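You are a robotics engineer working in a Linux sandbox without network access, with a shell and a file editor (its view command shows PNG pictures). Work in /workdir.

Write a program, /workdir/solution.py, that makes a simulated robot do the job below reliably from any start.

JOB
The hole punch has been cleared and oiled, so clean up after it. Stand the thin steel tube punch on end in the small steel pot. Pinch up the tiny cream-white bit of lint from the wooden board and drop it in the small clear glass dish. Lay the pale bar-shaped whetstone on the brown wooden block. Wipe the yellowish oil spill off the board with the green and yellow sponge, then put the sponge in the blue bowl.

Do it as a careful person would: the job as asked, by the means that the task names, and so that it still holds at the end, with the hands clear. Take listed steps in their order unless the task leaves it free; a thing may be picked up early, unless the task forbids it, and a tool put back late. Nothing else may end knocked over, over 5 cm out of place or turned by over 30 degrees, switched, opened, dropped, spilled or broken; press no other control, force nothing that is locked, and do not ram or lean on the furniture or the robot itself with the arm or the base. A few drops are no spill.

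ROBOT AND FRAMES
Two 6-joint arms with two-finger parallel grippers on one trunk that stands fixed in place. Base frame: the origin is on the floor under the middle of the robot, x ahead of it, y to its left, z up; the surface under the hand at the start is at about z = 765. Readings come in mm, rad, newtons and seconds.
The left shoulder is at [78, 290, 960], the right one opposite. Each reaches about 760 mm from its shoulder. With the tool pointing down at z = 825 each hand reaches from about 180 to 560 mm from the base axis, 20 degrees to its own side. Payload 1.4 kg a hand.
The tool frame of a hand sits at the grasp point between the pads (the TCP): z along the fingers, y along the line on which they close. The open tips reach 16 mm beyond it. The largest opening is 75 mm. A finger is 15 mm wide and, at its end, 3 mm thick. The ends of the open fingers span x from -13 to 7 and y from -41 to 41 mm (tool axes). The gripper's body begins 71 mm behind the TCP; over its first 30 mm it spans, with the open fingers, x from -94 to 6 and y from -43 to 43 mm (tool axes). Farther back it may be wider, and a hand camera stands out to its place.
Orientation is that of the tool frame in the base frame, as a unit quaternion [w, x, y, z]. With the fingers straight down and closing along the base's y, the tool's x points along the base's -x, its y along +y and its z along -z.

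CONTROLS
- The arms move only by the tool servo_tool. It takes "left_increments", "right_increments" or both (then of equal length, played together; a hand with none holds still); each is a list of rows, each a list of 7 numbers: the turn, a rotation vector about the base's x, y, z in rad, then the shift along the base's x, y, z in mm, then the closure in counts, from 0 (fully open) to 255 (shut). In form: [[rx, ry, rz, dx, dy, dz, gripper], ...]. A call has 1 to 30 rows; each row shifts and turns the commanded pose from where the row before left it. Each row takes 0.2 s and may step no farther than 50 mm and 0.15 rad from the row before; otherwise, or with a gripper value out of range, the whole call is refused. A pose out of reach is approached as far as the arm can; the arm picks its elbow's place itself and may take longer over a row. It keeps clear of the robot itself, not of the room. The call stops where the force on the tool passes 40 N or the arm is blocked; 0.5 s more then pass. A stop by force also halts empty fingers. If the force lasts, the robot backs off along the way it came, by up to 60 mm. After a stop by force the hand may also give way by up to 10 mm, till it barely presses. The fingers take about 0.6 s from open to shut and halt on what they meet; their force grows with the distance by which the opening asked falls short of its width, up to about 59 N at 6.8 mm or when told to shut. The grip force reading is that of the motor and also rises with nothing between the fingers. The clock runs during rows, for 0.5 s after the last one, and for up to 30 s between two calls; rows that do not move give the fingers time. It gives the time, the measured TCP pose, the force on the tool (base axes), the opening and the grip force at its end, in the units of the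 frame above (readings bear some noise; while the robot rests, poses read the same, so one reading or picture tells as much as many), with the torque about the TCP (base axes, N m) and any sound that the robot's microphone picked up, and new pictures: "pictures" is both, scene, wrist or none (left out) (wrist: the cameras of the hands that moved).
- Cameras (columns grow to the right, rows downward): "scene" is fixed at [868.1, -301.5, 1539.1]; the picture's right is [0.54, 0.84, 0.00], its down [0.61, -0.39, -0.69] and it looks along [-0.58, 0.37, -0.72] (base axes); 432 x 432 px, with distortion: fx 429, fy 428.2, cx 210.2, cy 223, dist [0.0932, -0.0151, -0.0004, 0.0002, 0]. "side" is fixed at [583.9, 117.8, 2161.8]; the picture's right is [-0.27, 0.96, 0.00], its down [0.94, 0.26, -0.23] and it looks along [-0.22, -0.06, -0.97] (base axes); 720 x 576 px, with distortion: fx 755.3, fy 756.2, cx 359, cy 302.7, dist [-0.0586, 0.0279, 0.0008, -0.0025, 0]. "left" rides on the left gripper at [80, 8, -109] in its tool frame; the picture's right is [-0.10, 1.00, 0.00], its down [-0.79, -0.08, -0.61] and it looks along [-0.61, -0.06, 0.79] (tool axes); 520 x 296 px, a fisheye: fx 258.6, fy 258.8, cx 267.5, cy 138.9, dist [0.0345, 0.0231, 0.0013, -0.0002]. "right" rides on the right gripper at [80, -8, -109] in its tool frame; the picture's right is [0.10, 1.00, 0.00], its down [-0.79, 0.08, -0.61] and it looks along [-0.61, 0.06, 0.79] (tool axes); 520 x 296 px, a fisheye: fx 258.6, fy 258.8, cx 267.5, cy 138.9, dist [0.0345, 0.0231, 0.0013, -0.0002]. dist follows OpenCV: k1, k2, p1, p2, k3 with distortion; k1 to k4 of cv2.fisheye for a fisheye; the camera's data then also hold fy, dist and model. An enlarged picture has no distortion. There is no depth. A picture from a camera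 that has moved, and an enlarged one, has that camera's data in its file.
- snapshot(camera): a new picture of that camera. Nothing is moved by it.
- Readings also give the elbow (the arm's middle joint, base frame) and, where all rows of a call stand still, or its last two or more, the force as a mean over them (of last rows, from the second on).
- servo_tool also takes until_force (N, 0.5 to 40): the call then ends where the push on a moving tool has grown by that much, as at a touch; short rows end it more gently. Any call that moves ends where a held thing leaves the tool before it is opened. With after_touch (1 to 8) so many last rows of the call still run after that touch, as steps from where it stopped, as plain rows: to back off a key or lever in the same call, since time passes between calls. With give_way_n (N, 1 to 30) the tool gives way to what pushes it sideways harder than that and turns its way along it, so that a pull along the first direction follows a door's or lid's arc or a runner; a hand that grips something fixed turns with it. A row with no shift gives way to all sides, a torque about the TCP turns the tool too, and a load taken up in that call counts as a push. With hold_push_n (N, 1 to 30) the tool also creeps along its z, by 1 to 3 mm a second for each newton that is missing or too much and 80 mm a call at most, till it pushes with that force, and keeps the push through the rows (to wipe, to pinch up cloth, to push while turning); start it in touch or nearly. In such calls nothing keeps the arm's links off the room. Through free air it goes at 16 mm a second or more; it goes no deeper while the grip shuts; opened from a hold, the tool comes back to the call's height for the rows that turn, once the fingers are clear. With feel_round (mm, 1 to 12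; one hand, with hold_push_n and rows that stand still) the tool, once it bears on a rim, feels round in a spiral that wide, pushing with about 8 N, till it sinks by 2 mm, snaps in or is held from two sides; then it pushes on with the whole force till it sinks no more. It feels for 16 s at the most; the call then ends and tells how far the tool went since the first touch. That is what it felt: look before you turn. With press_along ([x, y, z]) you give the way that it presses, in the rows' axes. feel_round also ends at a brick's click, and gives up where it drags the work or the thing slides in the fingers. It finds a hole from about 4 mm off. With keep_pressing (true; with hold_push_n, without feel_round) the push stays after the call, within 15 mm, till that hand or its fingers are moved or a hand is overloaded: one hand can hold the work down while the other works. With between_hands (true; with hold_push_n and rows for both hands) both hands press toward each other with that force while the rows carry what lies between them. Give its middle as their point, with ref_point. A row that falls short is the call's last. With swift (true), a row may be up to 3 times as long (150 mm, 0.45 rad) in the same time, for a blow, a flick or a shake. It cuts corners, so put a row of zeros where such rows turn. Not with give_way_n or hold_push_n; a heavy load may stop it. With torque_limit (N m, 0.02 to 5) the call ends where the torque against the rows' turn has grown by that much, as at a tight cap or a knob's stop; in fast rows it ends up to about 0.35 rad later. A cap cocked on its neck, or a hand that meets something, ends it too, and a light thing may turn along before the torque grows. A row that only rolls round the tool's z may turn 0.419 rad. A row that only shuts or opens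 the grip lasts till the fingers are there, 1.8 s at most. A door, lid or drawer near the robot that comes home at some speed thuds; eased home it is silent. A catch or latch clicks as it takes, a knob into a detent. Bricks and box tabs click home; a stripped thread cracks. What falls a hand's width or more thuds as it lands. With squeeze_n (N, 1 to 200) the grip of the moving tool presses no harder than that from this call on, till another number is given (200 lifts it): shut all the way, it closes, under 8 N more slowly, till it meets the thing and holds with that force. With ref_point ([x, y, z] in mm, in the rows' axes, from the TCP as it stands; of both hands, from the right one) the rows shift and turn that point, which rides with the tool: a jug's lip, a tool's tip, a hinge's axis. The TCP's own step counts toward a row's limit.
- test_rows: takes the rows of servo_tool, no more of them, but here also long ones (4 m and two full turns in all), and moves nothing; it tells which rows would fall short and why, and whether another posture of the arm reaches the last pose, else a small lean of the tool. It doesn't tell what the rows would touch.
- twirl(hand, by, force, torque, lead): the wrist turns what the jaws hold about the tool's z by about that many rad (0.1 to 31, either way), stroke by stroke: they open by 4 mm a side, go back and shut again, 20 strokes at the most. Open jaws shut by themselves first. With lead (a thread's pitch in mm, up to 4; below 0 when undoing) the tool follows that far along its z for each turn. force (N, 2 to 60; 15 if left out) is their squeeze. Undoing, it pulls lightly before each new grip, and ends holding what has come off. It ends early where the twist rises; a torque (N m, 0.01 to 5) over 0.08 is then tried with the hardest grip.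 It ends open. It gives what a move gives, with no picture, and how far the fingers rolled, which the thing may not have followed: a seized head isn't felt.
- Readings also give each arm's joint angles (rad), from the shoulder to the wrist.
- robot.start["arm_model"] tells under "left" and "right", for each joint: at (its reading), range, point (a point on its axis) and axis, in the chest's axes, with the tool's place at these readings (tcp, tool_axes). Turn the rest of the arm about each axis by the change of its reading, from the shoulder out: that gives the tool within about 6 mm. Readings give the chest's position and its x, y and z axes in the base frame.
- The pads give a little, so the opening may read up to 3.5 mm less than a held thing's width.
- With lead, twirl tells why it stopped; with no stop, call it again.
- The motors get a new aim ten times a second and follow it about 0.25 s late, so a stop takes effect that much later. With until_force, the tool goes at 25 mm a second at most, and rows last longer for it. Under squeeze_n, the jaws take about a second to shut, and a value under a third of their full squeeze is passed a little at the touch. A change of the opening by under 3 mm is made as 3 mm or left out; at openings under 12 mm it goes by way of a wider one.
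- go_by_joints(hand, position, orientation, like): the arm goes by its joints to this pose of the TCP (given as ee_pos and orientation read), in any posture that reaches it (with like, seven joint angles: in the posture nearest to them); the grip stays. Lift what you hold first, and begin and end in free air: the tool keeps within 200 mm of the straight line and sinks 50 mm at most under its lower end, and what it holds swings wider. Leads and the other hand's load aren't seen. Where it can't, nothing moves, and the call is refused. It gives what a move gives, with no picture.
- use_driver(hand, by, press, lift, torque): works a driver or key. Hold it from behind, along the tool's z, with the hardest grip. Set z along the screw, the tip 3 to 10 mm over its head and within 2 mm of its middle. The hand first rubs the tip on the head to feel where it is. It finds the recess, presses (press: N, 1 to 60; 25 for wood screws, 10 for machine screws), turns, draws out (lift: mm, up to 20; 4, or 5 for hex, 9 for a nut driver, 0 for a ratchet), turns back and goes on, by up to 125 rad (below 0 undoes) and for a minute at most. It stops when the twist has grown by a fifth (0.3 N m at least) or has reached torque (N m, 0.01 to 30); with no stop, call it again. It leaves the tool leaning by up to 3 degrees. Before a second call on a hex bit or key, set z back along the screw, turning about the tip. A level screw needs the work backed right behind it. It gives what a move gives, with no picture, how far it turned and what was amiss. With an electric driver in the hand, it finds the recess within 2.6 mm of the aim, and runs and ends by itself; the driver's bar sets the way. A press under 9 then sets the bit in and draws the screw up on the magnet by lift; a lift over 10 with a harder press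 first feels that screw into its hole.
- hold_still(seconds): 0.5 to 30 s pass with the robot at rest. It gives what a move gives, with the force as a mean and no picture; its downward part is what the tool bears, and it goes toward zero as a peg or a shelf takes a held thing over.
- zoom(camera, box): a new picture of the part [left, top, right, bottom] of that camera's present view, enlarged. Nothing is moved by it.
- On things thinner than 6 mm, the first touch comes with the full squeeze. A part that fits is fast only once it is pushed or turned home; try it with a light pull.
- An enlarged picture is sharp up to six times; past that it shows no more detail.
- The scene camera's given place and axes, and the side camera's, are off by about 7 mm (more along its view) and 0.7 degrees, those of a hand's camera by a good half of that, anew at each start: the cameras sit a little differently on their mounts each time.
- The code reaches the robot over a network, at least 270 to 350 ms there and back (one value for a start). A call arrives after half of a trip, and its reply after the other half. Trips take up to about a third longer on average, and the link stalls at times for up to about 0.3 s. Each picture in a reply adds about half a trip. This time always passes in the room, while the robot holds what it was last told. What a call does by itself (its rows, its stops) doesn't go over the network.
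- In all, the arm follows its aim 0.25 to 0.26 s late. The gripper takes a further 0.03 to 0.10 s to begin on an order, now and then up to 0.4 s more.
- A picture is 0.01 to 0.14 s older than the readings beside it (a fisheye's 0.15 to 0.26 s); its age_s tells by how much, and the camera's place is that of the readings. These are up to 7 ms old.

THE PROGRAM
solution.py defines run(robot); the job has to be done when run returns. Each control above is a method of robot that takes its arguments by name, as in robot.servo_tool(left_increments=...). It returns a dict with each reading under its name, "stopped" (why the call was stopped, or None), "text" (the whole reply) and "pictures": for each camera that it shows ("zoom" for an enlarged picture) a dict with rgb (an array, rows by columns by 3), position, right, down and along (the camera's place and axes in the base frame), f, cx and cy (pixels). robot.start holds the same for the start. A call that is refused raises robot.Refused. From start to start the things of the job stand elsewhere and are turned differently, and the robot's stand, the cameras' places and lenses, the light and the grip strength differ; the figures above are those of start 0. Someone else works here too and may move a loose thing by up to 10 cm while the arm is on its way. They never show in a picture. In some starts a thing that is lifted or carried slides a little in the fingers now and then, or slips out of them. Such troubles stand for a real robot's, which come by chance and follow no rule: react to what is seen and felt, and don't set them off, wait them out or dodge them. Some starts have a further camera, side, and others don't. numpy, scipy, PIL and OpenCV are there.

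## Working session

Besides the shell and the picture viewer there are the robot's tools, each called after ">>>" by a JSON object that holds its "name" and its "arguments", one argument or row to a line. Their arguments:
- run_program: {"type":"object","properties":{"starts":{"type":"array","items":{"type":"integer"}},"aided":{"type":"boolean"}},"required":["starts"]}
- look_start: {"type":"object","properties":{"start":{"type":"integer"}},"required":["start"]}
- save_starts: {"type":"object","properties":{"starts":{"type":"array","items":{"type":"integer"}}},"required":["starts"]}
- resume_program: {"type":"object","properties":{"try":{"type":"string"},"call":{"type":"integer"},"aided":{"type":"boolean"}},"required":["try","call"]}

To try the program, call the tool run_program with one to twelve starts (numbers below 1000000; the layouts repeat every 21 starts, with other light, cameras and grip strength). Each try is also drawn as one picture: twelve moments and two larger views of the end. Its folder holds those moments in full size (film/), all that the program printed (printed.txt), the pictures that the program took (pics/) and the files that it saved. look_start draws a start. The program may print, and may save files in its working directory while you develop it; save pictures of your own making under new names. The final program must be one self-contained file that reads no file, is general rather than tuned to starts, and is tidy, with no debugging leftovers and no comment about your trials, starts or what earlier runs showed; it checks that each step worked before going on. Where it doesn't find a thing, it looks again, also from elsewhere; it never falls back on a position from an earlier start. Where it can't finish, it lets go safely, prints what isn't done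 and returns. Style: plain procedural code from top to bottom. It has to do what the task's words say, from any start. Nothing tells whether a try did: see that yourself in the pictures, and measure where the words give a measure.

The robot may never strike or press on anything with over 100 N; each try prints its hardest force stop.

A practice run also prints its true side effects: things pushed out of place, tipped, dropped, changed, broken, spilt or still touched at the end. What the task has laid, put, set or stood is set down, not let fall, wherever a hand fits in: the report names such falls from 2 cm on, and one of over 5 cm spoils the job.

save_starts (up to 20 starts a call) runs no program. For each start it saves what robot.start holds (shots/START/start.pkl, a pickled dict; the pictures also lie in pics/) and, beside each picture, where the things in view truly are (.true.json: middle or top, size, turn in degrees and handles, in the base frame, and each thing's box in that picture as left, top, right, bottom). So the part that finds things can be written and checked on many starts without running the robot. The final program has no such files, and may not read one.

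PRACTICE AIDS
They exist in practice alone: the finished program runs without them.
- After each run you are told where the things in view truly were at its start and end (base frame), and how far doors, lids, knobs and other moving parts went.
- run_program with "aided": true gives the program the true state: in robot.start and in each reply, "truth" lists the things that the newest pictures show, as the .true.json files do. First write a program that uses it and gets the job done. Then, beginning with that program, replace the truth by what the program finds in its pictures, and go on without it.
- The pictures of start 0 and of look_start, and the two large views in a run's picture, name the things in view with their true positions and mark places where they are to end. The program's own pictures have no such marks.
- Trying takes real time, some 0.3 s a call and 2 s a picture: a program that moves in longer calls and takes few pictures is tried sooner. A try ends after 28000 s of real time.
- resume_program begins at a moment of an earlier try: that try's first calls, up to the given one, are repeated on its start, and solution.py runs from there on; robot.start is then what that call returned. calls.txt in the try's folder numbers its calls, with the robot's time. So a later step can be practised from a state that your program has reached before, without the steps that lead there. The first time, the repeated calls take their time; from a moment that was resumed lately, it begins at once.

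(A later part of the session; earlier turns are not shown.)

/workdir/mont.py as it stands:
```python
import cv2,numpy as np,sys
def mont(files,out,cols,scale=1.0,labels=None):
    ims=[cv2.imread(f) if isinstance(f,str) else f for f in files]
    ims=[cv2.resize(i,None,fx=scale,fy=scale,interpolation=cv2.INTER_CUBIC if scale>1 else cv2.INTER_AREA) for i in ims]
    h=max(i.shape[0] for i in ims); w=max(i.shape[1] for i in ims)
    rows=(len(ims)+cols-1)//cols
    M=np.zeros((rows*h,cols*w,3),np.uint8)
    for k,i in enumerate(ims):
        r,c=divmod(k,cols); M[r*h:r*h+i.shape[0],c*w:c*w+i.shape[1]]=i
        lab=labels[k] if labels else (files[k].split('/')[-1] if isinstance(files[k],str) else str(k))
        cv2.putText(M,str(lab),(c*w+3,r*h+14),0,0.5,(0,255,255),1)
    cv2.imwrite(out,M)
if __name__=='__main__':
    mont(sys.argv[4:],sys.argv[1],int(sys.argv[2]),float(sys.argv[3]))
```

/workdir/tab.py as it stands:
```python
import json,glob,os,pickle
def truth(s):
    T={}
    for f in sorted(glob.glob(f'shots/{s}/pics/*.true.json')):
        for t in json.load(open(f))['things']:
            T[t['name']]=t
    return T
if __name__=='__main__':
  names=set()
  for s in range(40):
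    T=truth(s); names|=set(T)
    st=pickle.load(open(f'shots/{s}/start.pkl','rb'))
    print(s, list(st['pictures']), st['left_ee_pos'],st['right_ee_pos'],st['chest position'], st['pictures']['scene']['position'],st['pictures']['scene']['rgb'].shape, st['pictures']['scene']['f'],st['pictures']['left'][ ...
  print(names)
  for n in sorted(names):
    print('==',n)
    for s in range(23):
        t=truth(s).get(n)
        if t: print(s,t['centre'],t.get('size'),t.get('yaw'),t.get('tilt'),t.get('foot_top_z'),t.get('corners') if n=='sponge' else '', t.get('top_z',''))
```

View /workdir/v/a.png

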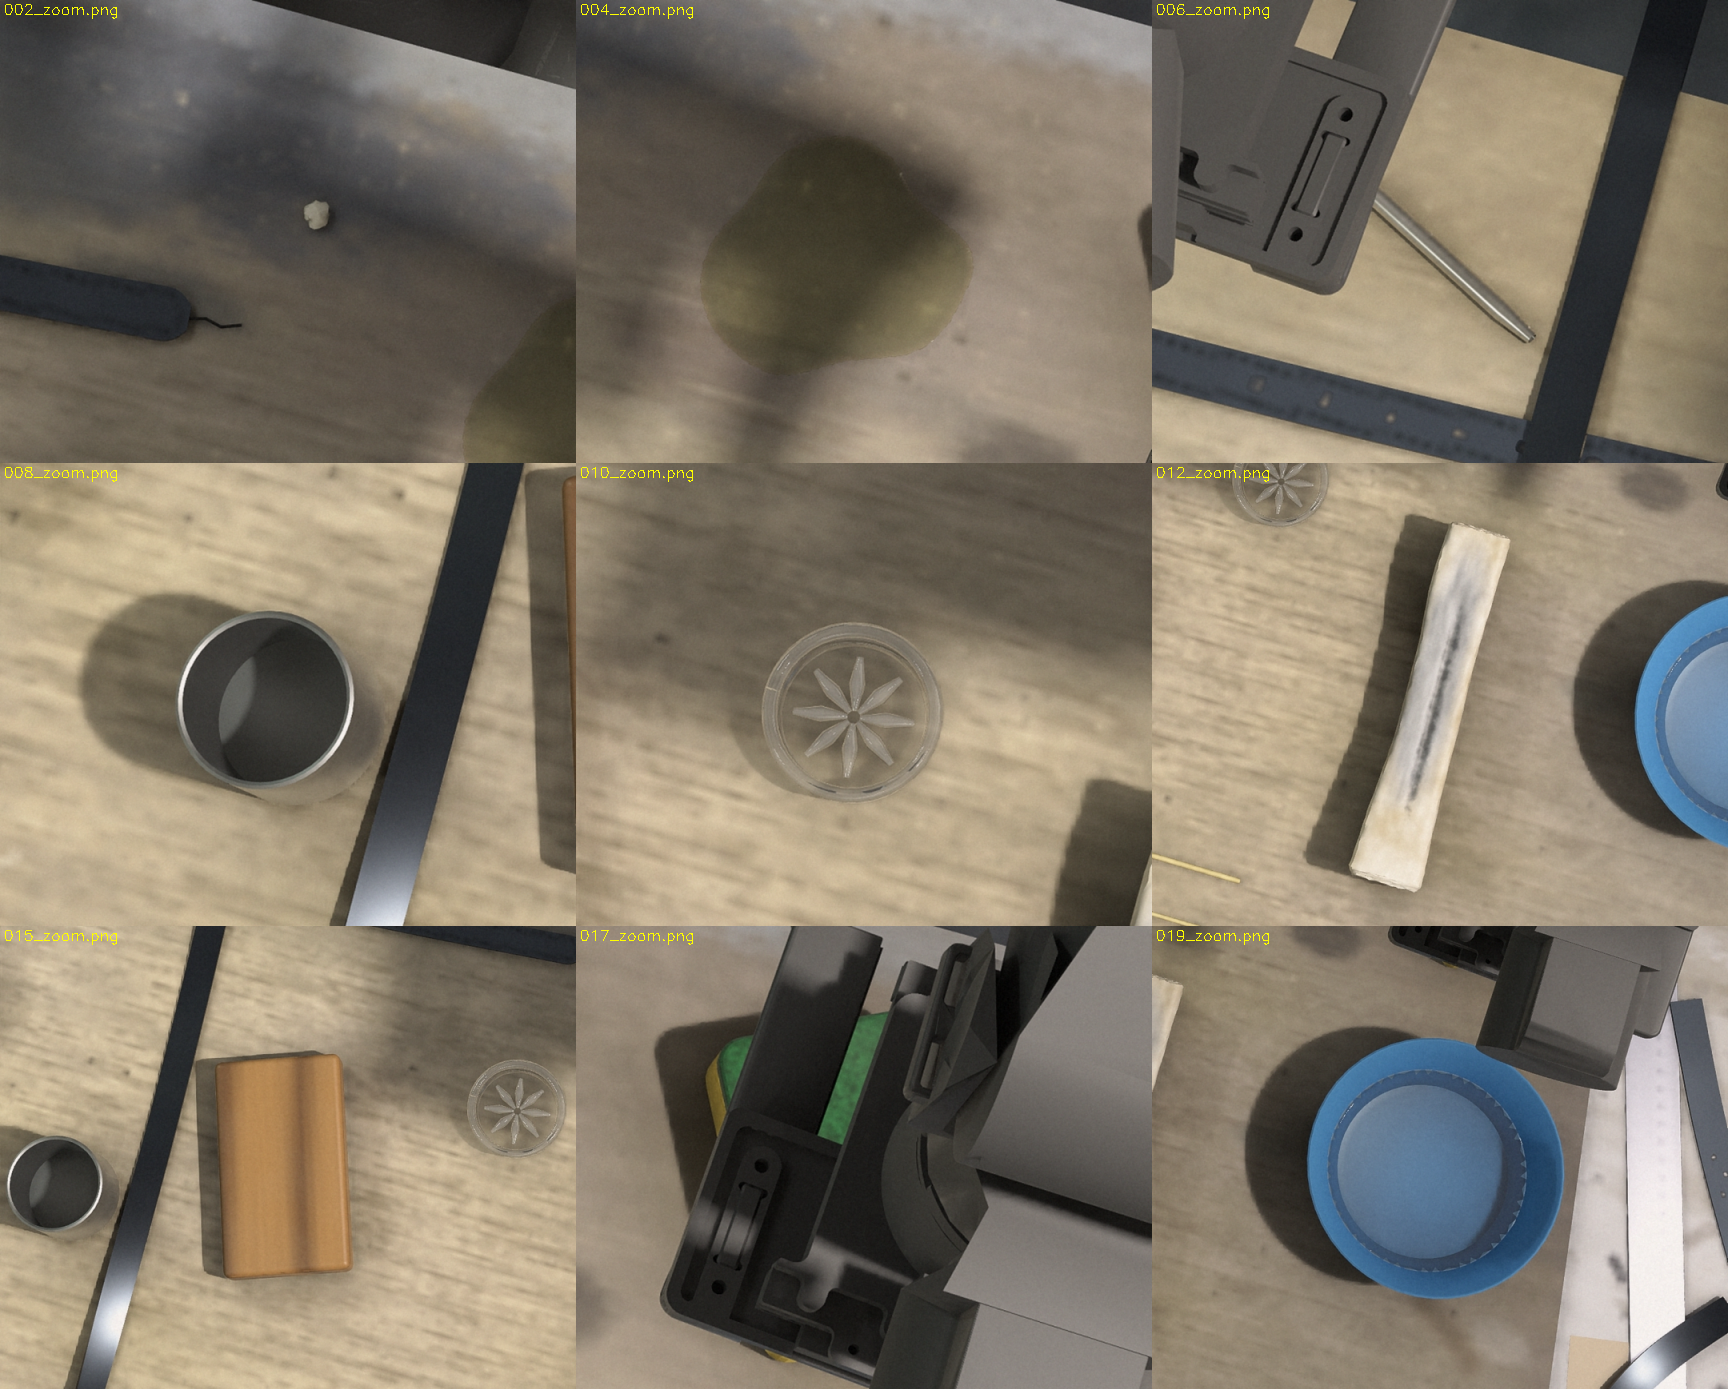

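View /workdir/v/b.png

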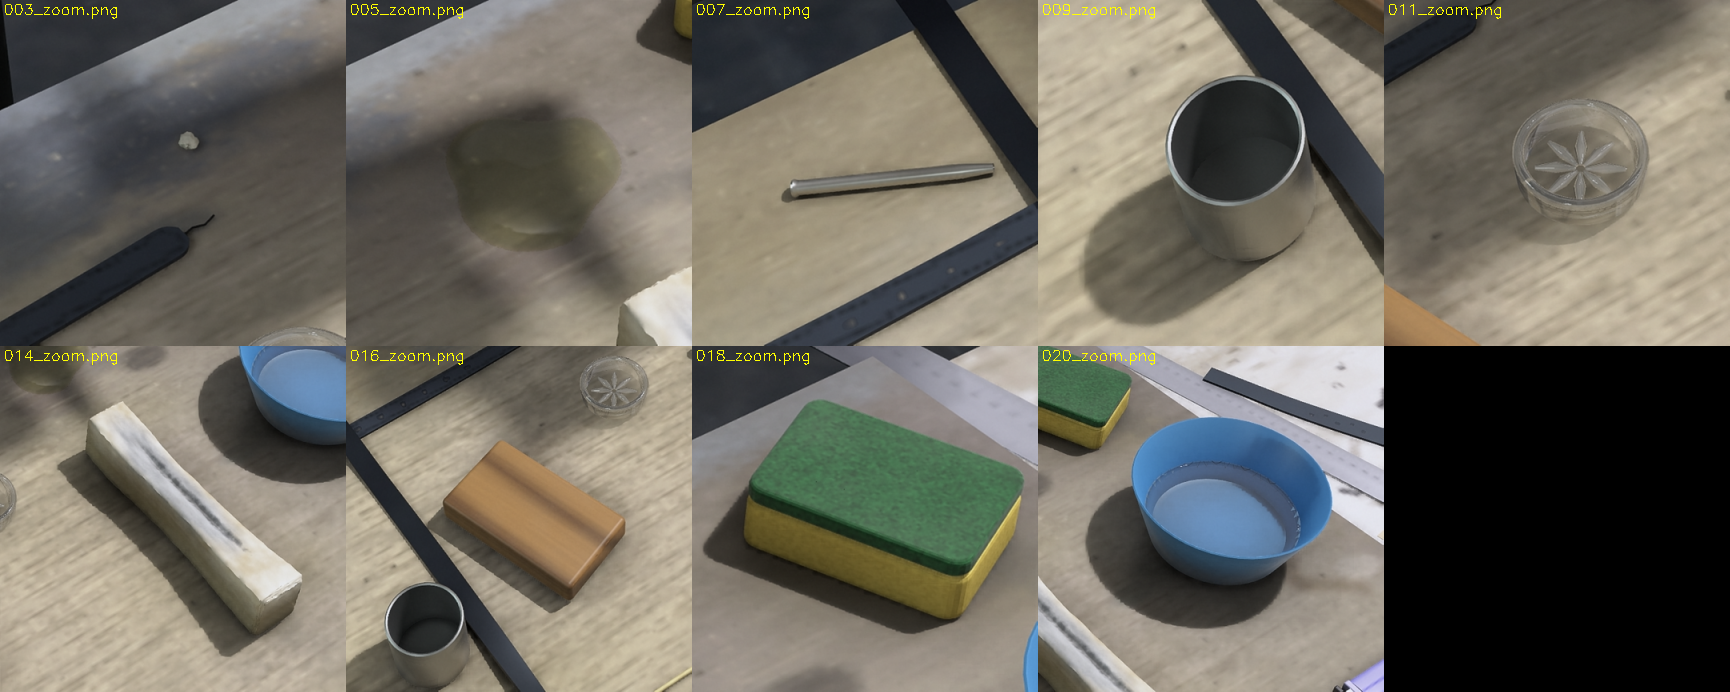

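```bash
cd /workdir; cat > kin.py <<'E'
import numpy as np,pickle
from scipy.spatial.transform import Rotation as Rot
def model(st,h):
    m=st['arm_model'][h]; k=[0,1,3,4,5,6]
    C=np.array(st['chest position'])
    ax=np.array(m['axis'])[k]; ax/=np.linalg.norm(ax,axis=1)[:,None]
    return dict(at=np.array(m['at'])[k],rng=np.array(m['range'])[k],pt=np.array(m['point'])[k]+C,ax=ax,tcp=np.array(m['tcp'])+C,R=Rot.from_matrix(np.array(m['tool_axes']).T).as_matrix())
def rod(a,t):
    K=np.array([[0,-a[2],a[1]],[a[2],0,-a[0]],[-a[1],a[0],0]])
    return np.eye(3)+np.sin(t)*K+(1-np.cos(t))*K@K
def fk(m,q):
    R=np.eye(3);t=np.zeros(3);A=[];P=[]
    for i in range(6):
        A.append(R@m['ax'][i]);P.append(R@m['pt'][i]+t)
        Ri=rod(m['ax'][i],q[i]-m['at'][i]); t=t+R@(m['pt'][i]-Ri@m['pt'][i]); R=R@Ri
    p=R@m['tcp']+t; A=np.array(A);P=np.array(P)
    return p,R@m['R'],np.vstack([np.cross(A,p-P).T,A.T]),P
def ik(m,p,R,q=None,margin=0.03):
    q=m['at'].copy() if q is None else q.copy()
    W=np.array([1,1,1,200,200,200.])
    for it in range(60):
        p0,R0,J,_=fk(m,q)
        e=np.r_[p-p0,Rot.from_matrix(R@R0.T).as_rotvec()]*W
        if np.linalg.norm(e)<0.2: break
        J=J*W[:,None]
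        dq=np.linalg.solve(J.T@J+25*np.eye(6),J.T@e)
        dq*=min(1,0.4/np.abs(dq).max())
        q=np.clip(q+dq,m['rng'][:,0]+margin,m['rng'][:,1]-margin)
    return q,np.linalg.norm(e)
DOWN=np.diag([-1.,1,-1])
def orient(yaw,pitch=0,roll=0):
    # yaw about z, pitch: fingers point outward (along yaw) by pitch
    return (Rot.from_euler('z',yaw,degrees=True)*Rot.from_euler('y',-pitch,degrees=True)).as_matrix()@DOWN@Rot.from_euler('z',roll,degrees=True).as_matrix()
E
cat > r1.py <<'E'
from kin import *
from tab import truth
st=pickle.load(open('shots/0/start.pkl','rb'))
M={h:model(st,h) for h in('left','right')}
for s in range(1,4):
    s2=pickle.load(open(f'shots/{s}/start.pkl','rb'))
    for h in M:
        q=np.array(s2[h+'_joint angles'])[[0,1,3,4,5,6]]
        print(fk(M[h],q)[0].round(1),s2[h+'_ee_pos'])
print('reach radial (from j1 axis) vs pitch, z=790 / 850 / 900')
for pitch in [-60,-45,-30,-15,0,15,30,45,60,75,90]:
    out=[]
    for z in (775,850,950):
        ok=[r for r in range(60,800,10) if ik(M['left'],np.array([60+r,300,z]),orient(0,pitch))[1]<1]
        out.append((min(ok),max(ok)) if ok else None)
    print(pitch,out)
for s in range(21):
    T=truth(s); S=np.array(T['whetstone']['centre']);B=np.array(T['burnishing block']['centre']);P=np.array(T['tool pot']['centre'])
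    def minp(h,p,yaws):
        for pitch in range(0,91,10):
            for y in yaws:
                if ik(M[h],p,orient(y,pitch))[1]<1 and ik(M[h],p+[0,0,35],orient(y,pitch))[1]<1: return pitch
    az=lambda h,p: np.degrees(np.arctan2(p[1]-M[h]['pt'][0][1],p[0]-60))
    B=B+[0,0,34]
    print(s,'stone L,R',minp('left',S,[0]),minp('right',S,[0]),' block L,R',minp('left',B,[az('left',B)]),minp('right',B,[az('right',B)]),'pot',minp('right',P+[0,0,45],[az('right',P)]))
E
python3 r1.py
```

```text
[ 321.4  229.8 1012.5] [321.2, 230.1, 1012.0]
[ 270.5  -31.7 1012.7] [270.6, -32.0, 1012.9]
[ 303.4  135.5 1012.8] [303.3, 135.7, 1012.9]
[ 260.9 -467.6 1011. ] [260.4, -467.9, 1011.3]
[ 291.2  265.7 1012.2] [291.1, 265.8, 1012.4]
[ 267.9  -47.3 1012.7] [268.1, -47.5, 1012.8]
reach radial (from j1 axis) vs pitch, z=790 / 850 / 900
-60 [(60, 200), (60, 150), None]
-45 [(60, 270), (60, 220), None]
-30 [(60, 340), (60, 300), (70, 130)]
-15 [(60, 420), (60, 390), (60, 290)]
0 [(60, 490), (60, 470), (60, 410)]
15 [(120, 550), (60, 530), (60, 500)]
30 [(190, 610), (70, 600), (60, 570)]
45 [(250, 670), (140, 660), (80, 630)]
60 [(300, 720), (290, 720), (160, 700)]
75 [(460, 750), (350, 750), (220, 740)]
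90 [(580, 750), (540, 770), (350, 770)]
0 stone L,R 0 40  block L,R 30 0 pot 0
1 stone L,R 10 70  block L,R 40 40 pot 20
2 stone L,R 30 50  block L,R 60 30 pot 20
3 stone L,R 10 70  block L,R 40 30 pot 0
4 stone L,R 20 70  block L,R 60 50 pot 30
5 stone L,R 10 30  block L,R 50 20 pot 0
6 stone L,R 0 60  block L,R 30 30 pot 0
7 stone L,R 20 70  block L,R 40 20 pot 30
8 stone L,R 10 60  block L,R 40 20 pot 0
9 stone L,R 30 50  block L,R 60 30 pot 20
10 stone L,R 30 50  block L,R 60 30 pot 0
11 stone L,R 20 None  block L,R 50 40 pot 40
12 stone L,R 30 50  block L,R 50 20 pot 20
13 stone L,R 20 None  block L,R 40 30 pot 30
14 stone L,R 20 40  block L,R 40 10 pot 0
15 stone L,R 20 None  block L,R 50 40 pot 10
16 stone L,R 10 70  block L,R 20 10 pot 10
17 stone L,R 20 None  block L,R 40 50 pot 10
18 stone L,R 20 70  block L,R 60 40 pot 0
19 stone L,R 20 40  block L,R 40 20 pot 10
20 stone L,R 10 70  block L,R 40 40 pot 20
```

```bash
cd /workdir; cat > devlib.py <<'E'
import numpy as np, cv2, pickle, time
from scipy.spatial.transform import Rotation as Rot
LOG=open('log.txt','w'); REC=[]
def log(*a):
    print(*a,file=LOG,flush=True)
DOWN=np.diag([-1.,1,-1])
def orient(yaw,pitch=0):
    return Rot.from_euler('ZY',[yaw,-pitch],degrees=True).as_matrix()@DOWN
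def rot_of(r,h):
    w,x,y,z=r[h+'_orientation']; return Rot.from_quat([x,y,z,w]).as_matrix()
S={'r':None,'g':{'left':0,'right':0},'n':0}
def show(r,h,tag=''):
    R=rot_of(r,h); e=Rot.from_matrix(R@DOWN.T).as_euler('ZYX',degrees=True)
    extra=[l for l in r['text'].split('\n') if not l.startswith(('left_','right_','chest','t:','left joints','right joints'))]
    log(S['n'],tag,h[0],'t',r['t'],'p',r[h+'_ee_pos'],'ypr',(e*[1,-1,1]).round(1),'F',r[h+'_contact_force'],'T',r[h+'_torque'],'w',r[h+'_width'],'g',r[h+'_grasp_force'],'stop',r['stopped'],extra)
def call(robot,h,rows,tag='',**k):
    r=robot.servo_tool(**{h+'_increments':[[float(v) for v in x] for x in rows]},**k); S['r']=r; S['n']+=1; S['g'][h]=rows[-1][6]
    show(r,h,tag); REC.append((S['n'],tag,h,{a:b for a,b in r.items() if a!='pictures'},r.get('pictures'))); return r
def move(robot,h,p,R=None,g=None,step=30,turn=0.12,tag='',settle=0,**k):
    r=S['r']; p0=np.array(r[h+'_ee_pos']); R0=rot_of(r,h)
    d=np.asarray(p,float)-p0; w=np.zeros(3) if R is None else Rot.from_matrix(R@R0.T).as_rotvec()
    n=max(1,int(np.ceil(max(np.linalg.norm(d)/step,np.linalg.norm(w)/turn))))
    g=S['g'][h] if g is None else g
    rows=[[*(w/n),*(d/n),g]]*n+[[0]*6+[g]]*settle
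    while len(rows)>30:
        call(robot,h,rows[:30]); rows=rows[30:]
    return call(robot,h,rows,tag+f' ->{np.round(p,1)}',**k)
def proj(c,P):
    d=np.asarray(P,float)-c['position']; x,y,z=d@c['right'],d@c['down'],d@c['along']
    return c['cx']+c['f']*x/z, c['cy']+c['f']*y/z
def zoom_at(robot,cam,P,half,tag=''):
    c=robot.start['pictures'][cam]; u,v=proj(c,P); h=half*c['f']/np.linalg.norm(np.array(P)-c['position'])
    try: r=robot.zoom(camera=cam,box=[int(u-h),int(v-h),int(u+h),int(v+h)])
    except robot.Refused as e: log('refused',e); return
    S['n']+=1; REC.append((S['n'],tag,cam,{'truth':r.get('truth')},r['pictures'])); log(S['n'],'zoom',cam,tag); return r
def truth(r): return {t['name']:t for t in r['truth']}
def save(): pickle.dump(REC,open('rec.pkl','wb'))
E
cat > e1.py <<'E'
def run(robot):
    S['r']=robot.start; T=truth(robot.start)
    D=np.array(T['glass dish']['centre']); lint=D+[-140,37,-7]
    h='left'
    move(robot,'right',[230,-330,980],orient(0))
    move(robot,h,[380,130,900],orient(0),pictures='wrist')
    call(robot,h,[[0]*7]*2,'zero')
    call(robot,h,[[0]*7]*2,'zero')
    for i in range(4): call(robot,h,[[0,0,0,0,0,-2,0]],'dz-2')
    for i in range(4): call(robot,h,[[0,0,0,0,0,2,0]],'dz+2')
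    for i in range(4): call(robot,h,[[0,0,0,0,2,0,0]],'dy+2')
    for i in range(4): call(robot,h,[[0,0,0,2,0,0,0]],'dx+2')
    for g in (100,200,255): call(robot,h,[[0]*6+[g]]*3,'g',pictures='wrist')
    zoom_at(robot,'scene',S['r'][h+'_ee_pos'],60)
    zoom_at(robot,'scene',np.array(S['r'][h+'_ee_pos'])+[-20,0,70],130)
    move(robot,h,[380,130,900],orient(0,45),g=0,pictures='wrist')
    zoom_at(robot,'scene',np.array(S['r'][h+'_ee_pos'])+[-60,0,40],130)
    move(robot,h,[380,130,900],orient(-35,30),g=0,pictures='wrist')
    zoom_at(robot,'scene',np.array(S['r'][h+'_ee_pos'])+[-40,20,40],130)
    move(robot,h,[380,130,900],orient(55,0),g=255,pictures='wrist')
    zoom_at(robot,'scene',np.array(S['r'][h+'_ee_pos'])+[0,0,40],100)
    for i in range(2): move(robot,h,lint+[0,0,90],orient(-40,0),g=170,pictures='wrist' if i else 'none')
    for i in range(2): move(robot,h,lint+[0,0,45],orient(-40,0),g=170,pictures='wrist' if i else 'none')
    call(robot,h,[[0,0,0,0,0,-3,170]]*16,'touch',until_force=5,pictures='wrist')
    zoom_at(robot,'scene',lint,40)
    for i in range(4): call(robot,h,[[0,0,0,0,0,-2,170]],'dz-2')
    for i in range(4): call(robot,h,[[0,0,0,0,0,2,170]],'dz+2')
    call(robot,h,[[0,0,0,0,0,0,255]]*4,'shut',pictures='wrist')
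    zoom_at(robot,'scene',lint,40)
    call(robot,h,[[0,0,0,0,0,10,255]]*5,'up',pictures='wrist')
    r=zoom_at(robot,'scene',lint+[0,0,20],60); log(truth(r).get('bit of lint'))
    save()
E
cat devlib.py e1.py > solution.py
```

```text
(no output)
```

>>> {"name": "run_program", "arguments": {
  "starts": [0],
  "aided": true
}}

```text
start 0: the program ran to its end; ended at 62 s after 49 calls; force stops 0; side effects: lint is still touched; sponge was laid on the spill, not wiped over it; picture: runs/004_start0/film.png
truly, at the start (base frame, mm): fine hole punch middle [268.0, -240.0, 768.0], turned 64.0 degrees; tool pot middle [512.0, -213.0, 790.0], turned -179.0 degrees; glass dish middle [400.0, 13.0, 774.0], turned -90.0 degrees; whetstone middle [499.0, 130.0, 788.0], turned 0.0 degrees; burnishing block middle [466.0, -103.0, 776.0], turned 20.0 degrees; sponge middle [289.0, 298.0, 781.0]; water bowl middle [460.0, 305.0, 793.0], turned -153.0 degrees; looped strap middle [509.0, -283.0, 773.0], its own corners [[160.0, -205.0, 763.0], [385.0, -581.0, 791.0], [666.0, -327.0, 765.0], [667.0, -163.0, 766.0]], 96% lying open; cobbler's hammer middle [401.0, -398.0, 778.0], turned 47.0 degrees; leather scrap middle [640.0, 210.0, 766.0], turned -90.0 degrees; lighter middle [620.0, 300.0, 770.0], turned -90.0 degrees; steel rule middle [484.0, 448.0, 762.0], turned 14.0 degrees; short skewer middle [650.0, 50.0, 766.0], turned -90.0 degrees; oily skewer middle [620.0, -50.0, 766.0], turned -90.0 degrees
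truly, at the end (base frame, mm): fine hole punch middle [268.0, -240.0, 768.0], turned 64.0 degrees; tool pot middle [512.0, -213.0, 790.0], turned -179.0 degrees; bit of lint middle [265.0, 59.0, 811.0], turned -88.0 degrees; glass dish middle [400.0, 13.0, 774.0], turned -90.0 degrees; whetstone middle [499.0, 130.0, 788.0], turned 0.0 degrees; burnishing block middle [466.0, -103.0, 776.0], turned 20.0 degrees; sponge middle [289.0, 298.0, 781.0]; water bowl middle [460.0, 305.0, 793.0], turned -153.0 degrees; stitched belt middle [315.0, -470.0, 775.0], its own corners [[294.0, 16.0, 766.0], [250.0, -966.0, 770.0], [366.0, -743.0, 779.0], [330.0, -316.0, 766.0]], 100% lying open; cobbler's hammer middle [401.0, -398.0, 778.0], turned 47.0 degrees; looped strap middle [509.0, -283.0, 773.0], its own corners [[160.0, -205.0, 763.0], [385.0, -581.0, 791.0], [666.0, -327.0, 765.0], [667.0, -163.0, 766.0]], 96% lying open; belt blank middle [409.0, -522.0, 726.0], its own corners [[527.0, -488.0, 781.0], [361.0, -554.0, 797.0], [189.0, -479.0, 424.0], [861.0, -528.0, 764.0]], 100% lying open; belt blank middle [388.0, -565.0, 734.0], its own corners [[811.0, -563.0, 771.0], [173.0, -566.0, 758.0], [176.0, -485.0, 464.0], [812.0, -581.0, 772.0]], 100% lying open; oily skewer middle [620.0, -50.0, 766.0], turned -90.0 degrees; belt blank middle [394.0, -557.0, 728.0], its own corners [[748.0, -530.0, 768.0], [147.0, -535.0, 436.0], [166.0, -583.0, 751.0], [837.0, -554.0, 770.0]], 100% lying open; belt blank middle [406.0, -559.0, 737.0], its own corners [[819.0, -537.0, 766.0], [195.0, -509.0, 505.0], [195.0, -527.0, 502.0], [579.0, -574.0, 767.0]], 100% lying open
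truly, parts that move: gas lever slides from 0 (shut) to 3 (open) mm: -0 at the start, -0 to -0 on the way, -0 at the end; spark wheel turns from 0 (shut) to 360 (open) degrees: -0 at the start, -0 to -0 on the way, -0 at the end
```

```bash
cd /workdir; R=runs/004_start0; cut -c1-260 $R/log.txt; ls $R/pics/*.png | tr '\n' ' ' | sed "s#$R/pics/##g"; python3 mont.py v/a.png 4 1.0 $R/pics/*zoom*.png
```

```text
1  ->[ 230 -330  980] r t 2.3 p [230.3, -332.1, 979.2] ypr [-0.  -0.1 -0.5] F [2.9, 0.7, 2.7] T [-0.04, 0.1, -0.04] w 75.0 g 0.0 stop None []
2  ->[380 130 900] l t 4.1 p [378.8, 129.6, 903.0] ypr [0.1 0.  0.3] F [-7.4, 2.4, -1.0] T [0.05, 0.09, 0.07] w 75.0 g 0.1 stop None []
3 zero l t 5.5 p [378.8, 129.6, 903.0] ypr [0.1 0.  0.3] F [-3.9, 1.2, 0.0] T [0.01, -0.01, 0.06] w 75.0 g 0.0 stop None []
4 zero l t 6.7 p [378.9, 129.6, 903.0] ypr [0.1 0.  0.3] F [-4.5, 1.3, -0.1] T [0.03, 0.02, 0.02] w 75.0 g 0.1 stop None []
5 dz-2 l t 7.7 p [380.2, 128.9, 903.1] ypr [0.1 0.5 0.1] F [-0.9, 0.7, 0.2] T [0.08, 0.04, 0.05] w 75.0 g 0.0 stop None []
6 dz-2 l t 8.7 p [381.3, 127.8, 901.4] ypr [ 0.1  0.6 -0. ] F [2.7, -1.0, 1.7] T [0.05, 0.07, 0.01] w 75.0 g 0.1 stop None []
7 dz-2 l t 9.7 p [381.4, 128.7, 899.0] ypr [ 0.1  0.6 -0. ] F [-3.5, 1.5, 1.5] T [0.04, 0.0, 0.01] w 75.0 g 0.1 stop None []
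8 dz-2 l t 10.7 p [380.6, 129.1, 896.4] ypr [0.1 0.5 0.1] F [0.3, -0.7, 1.9] T [0.07, 0.0, 0.07] w 75.0 g 0.1 stop None []
9 dz+2 l t 11.7 p [380.3, 129.3, 896.5] ypr [0.1 0.5 0.1] F [-1.7, 0.7, 0.7] T [0.0, -0.04, 0.05] w 75.0 g 0.0 stop None []
10 dz+2 l t 12.7 p [379.6, 129.7, 896.9] ypr [0.1 0.2 0.2] F [-1.5, 1.2, -1.2] T [0.06, -0.06, 0.04] w 75.0 g 0.0 stop None []
11 dz+2 l t 13.7 p [378.7, 130.1, 897.2] ypr [0.1 0.  0.3] F [-2.4, 0.8, -0.7] T [0.01, -0.03, 0.04] w 75.0 g 0.0 stop None []
12 dz+2 l t 14.7 p [378.2, 130.8, 898.0] ypr [ 0.1 -0.2  0.5] F [-2.6, 0.9, -2.1] T [0.0, -0.08, 0.03] w 75.0 g 0.1 stop None []
13 dy+2 l t 15.7 p [378.5, 131.2, 898.0] ypr [ 0.1 -0.2  0.5] F [0.8, -2.0, -0.3] T [0.01, 0.01, 0.01] w 75.0 g 0.0 stop None []
14 dy+2 l t 16.7 p [379.5, 133.3, 898.2] ypr [ 0.1 -0.1  0.5] F [2.5, -2.2, -0.5] T [0.04, -0.05, 0.05] w 75.0 g 0.1 stop None []
15 dy+2 l t 17.7 p [380.1, 134.8, 898.0] ypr [ 0.1 -0.2  0.5] F [1.3, -1.4, 0.0] T [0.0, -0.03, 0.05] w 75.0 g 0.2 stop None []
16 dy+2 l t 18.7 p [380.5, 137.0, 897.7] ypr [ 0.1 -0.3  0.5] F [-1.1, -0.4, -0.2] T [0.08, -0.03, 0.06] w 75.0 g 0.1 stop None []
17 dx+2 l t 19.7 p [380.3, 137.4, 897.6] ypr [ 0.1 -0.3  0.5] F [-1.7, -0.4, -1.0] T [-0.01, -0.07, 0.07] w 75.0 g 0.0 stop None []
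18 dx+2 l t 20.7 p [382.6, 137.8, 899.4] ypr [0.1 0.  0.3] F [-3.9, 2.1, -0.8] T [0.03, -0.07, 0.01] w 75.0 g 0.0 stop None []
19 dx+2 l t 21.7 p [385.1, 137.8, 902.1] ypr [0.1 0.3 0.2] F [-4.4, 2.1, -1.1] T [0.0, -0.05, 0.08] w 75.0 g 0.0 stop None []
20 dx+2 l t 22.7 p [386.4, 137.2, 901.3] ypr [0.1 0.3 0.2] F [-5.4, 0.7, -0.8] T [0.03, -0.03, 0.03] w 75.0 g 0.0 stop None []
21 g l t 24.3 p [386.9, 137.5, 901.3] ypr [ 0.3  0.2 -0. ] F [-2.6, 1.1, -0.2] T [0.04, 0.01, 0.08] w 46.0 g 0.1 stop None []
22 g l t 26.1 p [386.1, 137.8, 901.1] ypr [ 0.1 -0.1  0. ] F [-3.4, 0.9, 0.1] T [0.02, -0.01, 0.0] w 16.0 g 0.1 stop None []
23 g l t 27.8 p [386.2, 137.7, 901.1] ypr [ 0.1 -0.1  0.1] F [-2.8, 0.3, 0.1] T [0.03, -0.01, -0.01] w 0.0 g 44.6 stop None []
24 zoom scene 
25 zoom scene 
26  ->[380 130 900] l t 31.1 p [381.8, 129.2, 897.6] ypr [-0.  44.3 -0.2] F [4.1, -2.3, -0.2] T [-0.05, 0.15, -0.03] w 75.0 g 0.1 stop None []
27 zoom scene 
28  ->[380 130 900] l t 33.7 p [378.2, 131.6, 901.2] ypr [-34.7  31.    0.2] F [-6.2, 0.5, -0.3] T [0.01, -0.04, 0.09] w 75.0 g 0.1 stop None []
29 zoom scene 
30  ->[380 130 900] l t 37.9 p [379.5, 130.7, 900.3] ypr [54.4  0.2 -0.4] F [-5.7, 1.9, -1.3] T [0.01, -0.05, -0.06] w 0.0 g 43.4 stop None []
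31 zoom scene 
32  ->[260.  50. 857.] l t 42.1 p [263.4, 47.1, 859.7] ypr [-39.3  -0.1  -0.1] F [2.2, -2.7, 1.3] T [-0.01, 0.1, 0.06] w 25.0 g 0.2 stop None []
33  ->[260.  50. 857.] l t 43.1 p [260.2, 51.0, 855.1] ypr [-39.8  -0.6   0. ] F [1.6, -1.9, -0.1] T [0.02, 0.04, 0.04] w 25.0 g 0.1 stop None []
34  ->[260.  50. 812.] l t 44.4 p [260.7, 48.0, 812.8] ypr [-40.3   0.7  -0.1] F [0.1, 0.3, 1.2] T [-0.01, 0.03, -0.01] w 25.0 g 0.0 stop None []
35  ->[260.  50. 812.] l t 45.4 p [258.9, 50.7, 811.6] ypr [-40.2   0.1  -0.1] F [0.5, 0.6, 0.6] T [-0.04, -0.02, -0.01] w 25.0 g 0.1 stop None []
36 touch l t 48.9 p [259.5, 50.0, 782.1] ypr [-40.2   0.1  -0.1] F [-0.2, 0.3, -0.2] T [-0.01, 0.03, 0.01] w 25.0 g 0.1 stop stopped in row 12 (left hand): the force on the tool changed by as much as was asked; the commanded pose now lies on the row's line, as
37 zoom scene 
38 dz-2 l t 50.5 p [259.6, 49.8, 782.0] ypr [-40.2   0.1  -0.1] F [-0.9, -0.3, 2.0] T [-0.02, -0.01, -0.01] w 25.0 g 0.0 stop None []
39 dz-2 l t 51.5 p [259.7, 49.7, 781.8] ypr [-40.2   0.1  -0.1] F [0.4, 1.3, 1.8] T [-0.04, 0.0, -0.01] w 25.0 g 0.1 stop None []
40 dz-2 l t 52.5 p [259.7, 49.6, 781.6] ypr [-40.2   0.1  -0.1] F [-0.8, 1.0, 3.9] T [-0.05, 0.02, 0.01] w 25.0 g 0.0 stop None []
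41 dz-2 l t 53.5 p [259.5, 49.6, 781.4] ypr [-40.2   0.1  -0.1] F [-1.5, 0.3, 5.1] T [-0.09, -0.03, -0.01] w 25.0 g 0.1 stop None []
42 dz+2 l t 54.5 p [259.5, 49.6, 781.6] ypr [-40.2   0.1  -0.1] F [-0.9, 0.9, 3.8] T [0.0, -0.01, 0.01] w 25.0 g 0.1 stop None []
43 dz+2 l t 55.5 p [259.5, 49.7, 781.7] ypr [-40.2   0.1  -0.1] F [-0.8, 0.2, 2.8] T [-0.03, 0.04, -0.01] w 25.0 g 0.1 stop None []
44 dz+2 l t 56.5 p [259.4, 49.8, 781.9] ypr [-40.2   0.1  -0.1] F [0.1, 0.4, 1.6] T [0.0, 0.0, 0.04] w 25.0 g 0.0 stop None []
45 dz+2 l t 57.5 p [259.1, 49.5, 782.3] ypr [-40.2   0.1  -0.1] F [0.2, 1.4, 0.9] T [-0.01, 0.02, 0.0] w 25.0 g 0.0 stop None []
46 shut l t 59.3 p [259.1, 49.6, 782.4] ypr [-40.2   0.1  -0.1] F [-0.2, 0.5, 0.1] T [-0.03, -0.02, -0.02] w 6.4 g 59.0 stop None []
47 zoom scene 
48 up l t 61.7 p [256.6, 53.0, 827.0] ypr [-40.3  -0.7  -0. ] F [0.3, 0.8, -2.7] T [-0.04, -0.03, -0.02] w 6.4 g 58.8 stop None []
49 zoom scene 
{'name': 'bit of lint', 'centre': [265.0, 59.0, 811.0], 'size': [8.0, 9.0, 4.0], 'yaw': -88.0, 'tilt': 5, 'foot_top_z': [809.0, 814.0]}
000_left.png 000_right.png 000_scene.png 000_side.png 002_left.png 025_left.png 026_left.png 028_left.png 029_zoom.png 030_zoom.png 031_left.png 032_zoom.png 034_left.png 035_zoom.png 036_left.png 038_zoom.png 040_left.png 043_left.png 044_left.png 046_zoom.png 056_left.png 057_zoom.png 059_left.png 060_zoom.png 
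```

View /workdir/v/a.png

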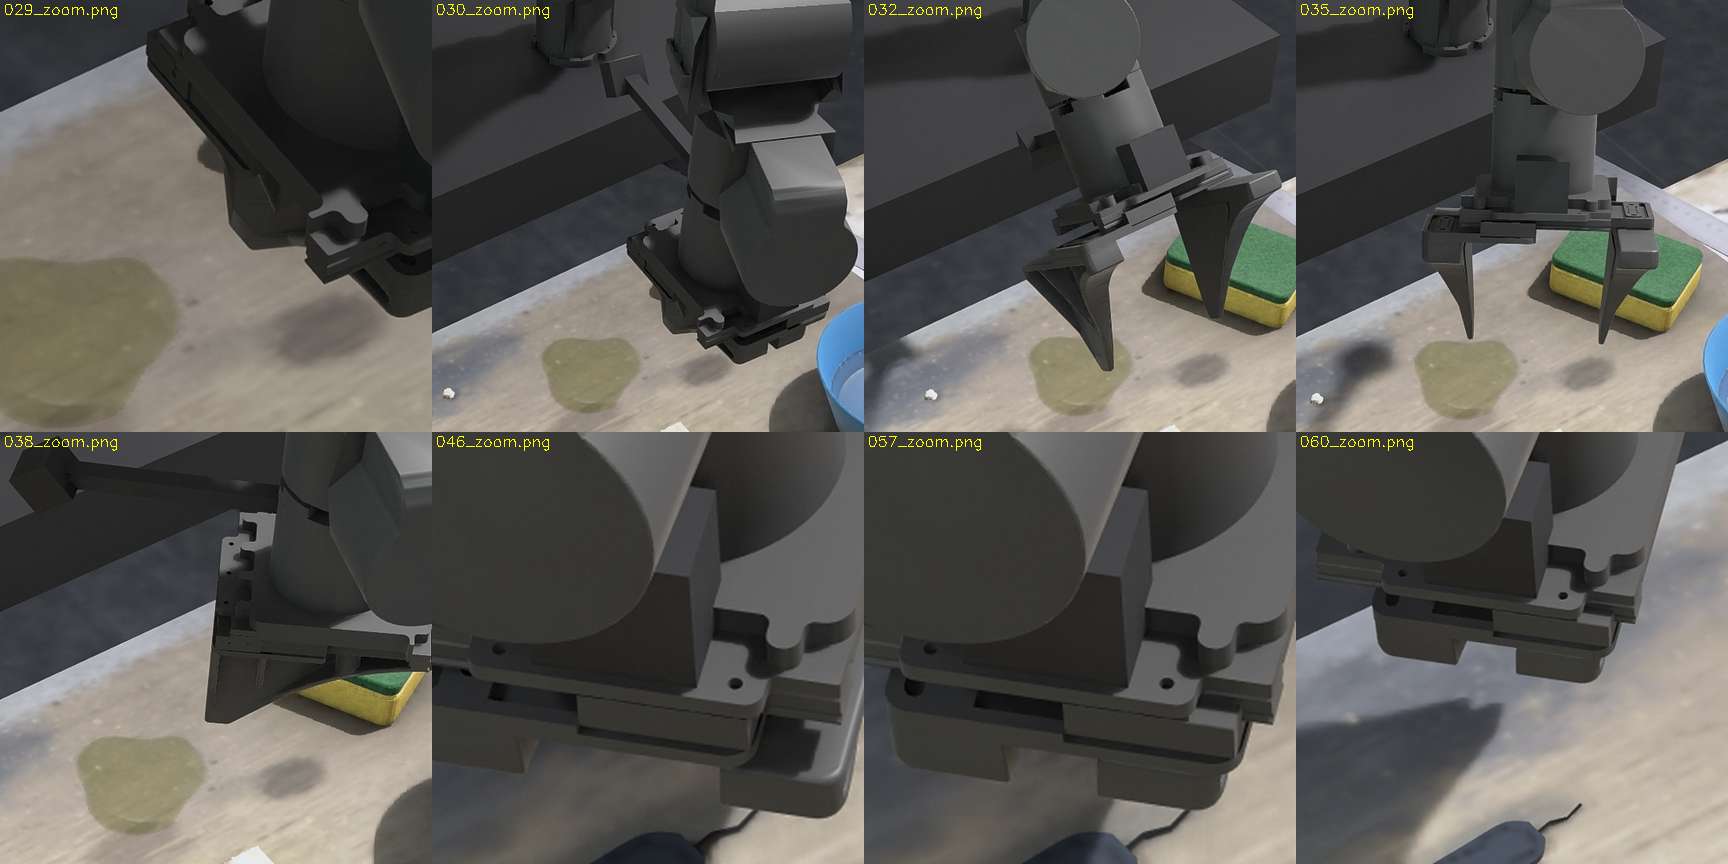

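```bash
cd /workdir; R=runs/004_start0; grep -h "^36" $R/log.txt | cut -c150-; python3 mont.py v/a.png 3 1.1 $R/pics/{002,026,028,031,034,040,043,044,056,059}_left.png
```

```text
hand): the force on the tool changed by as much as was asked; the commanded pose now lies on the row's line, as far along as the tool got ["stopped in row 12 (left hand): the force on the tool changed by as much as was asked; the commanded pose now lies on the row's line, as far along as the tool got"]
```

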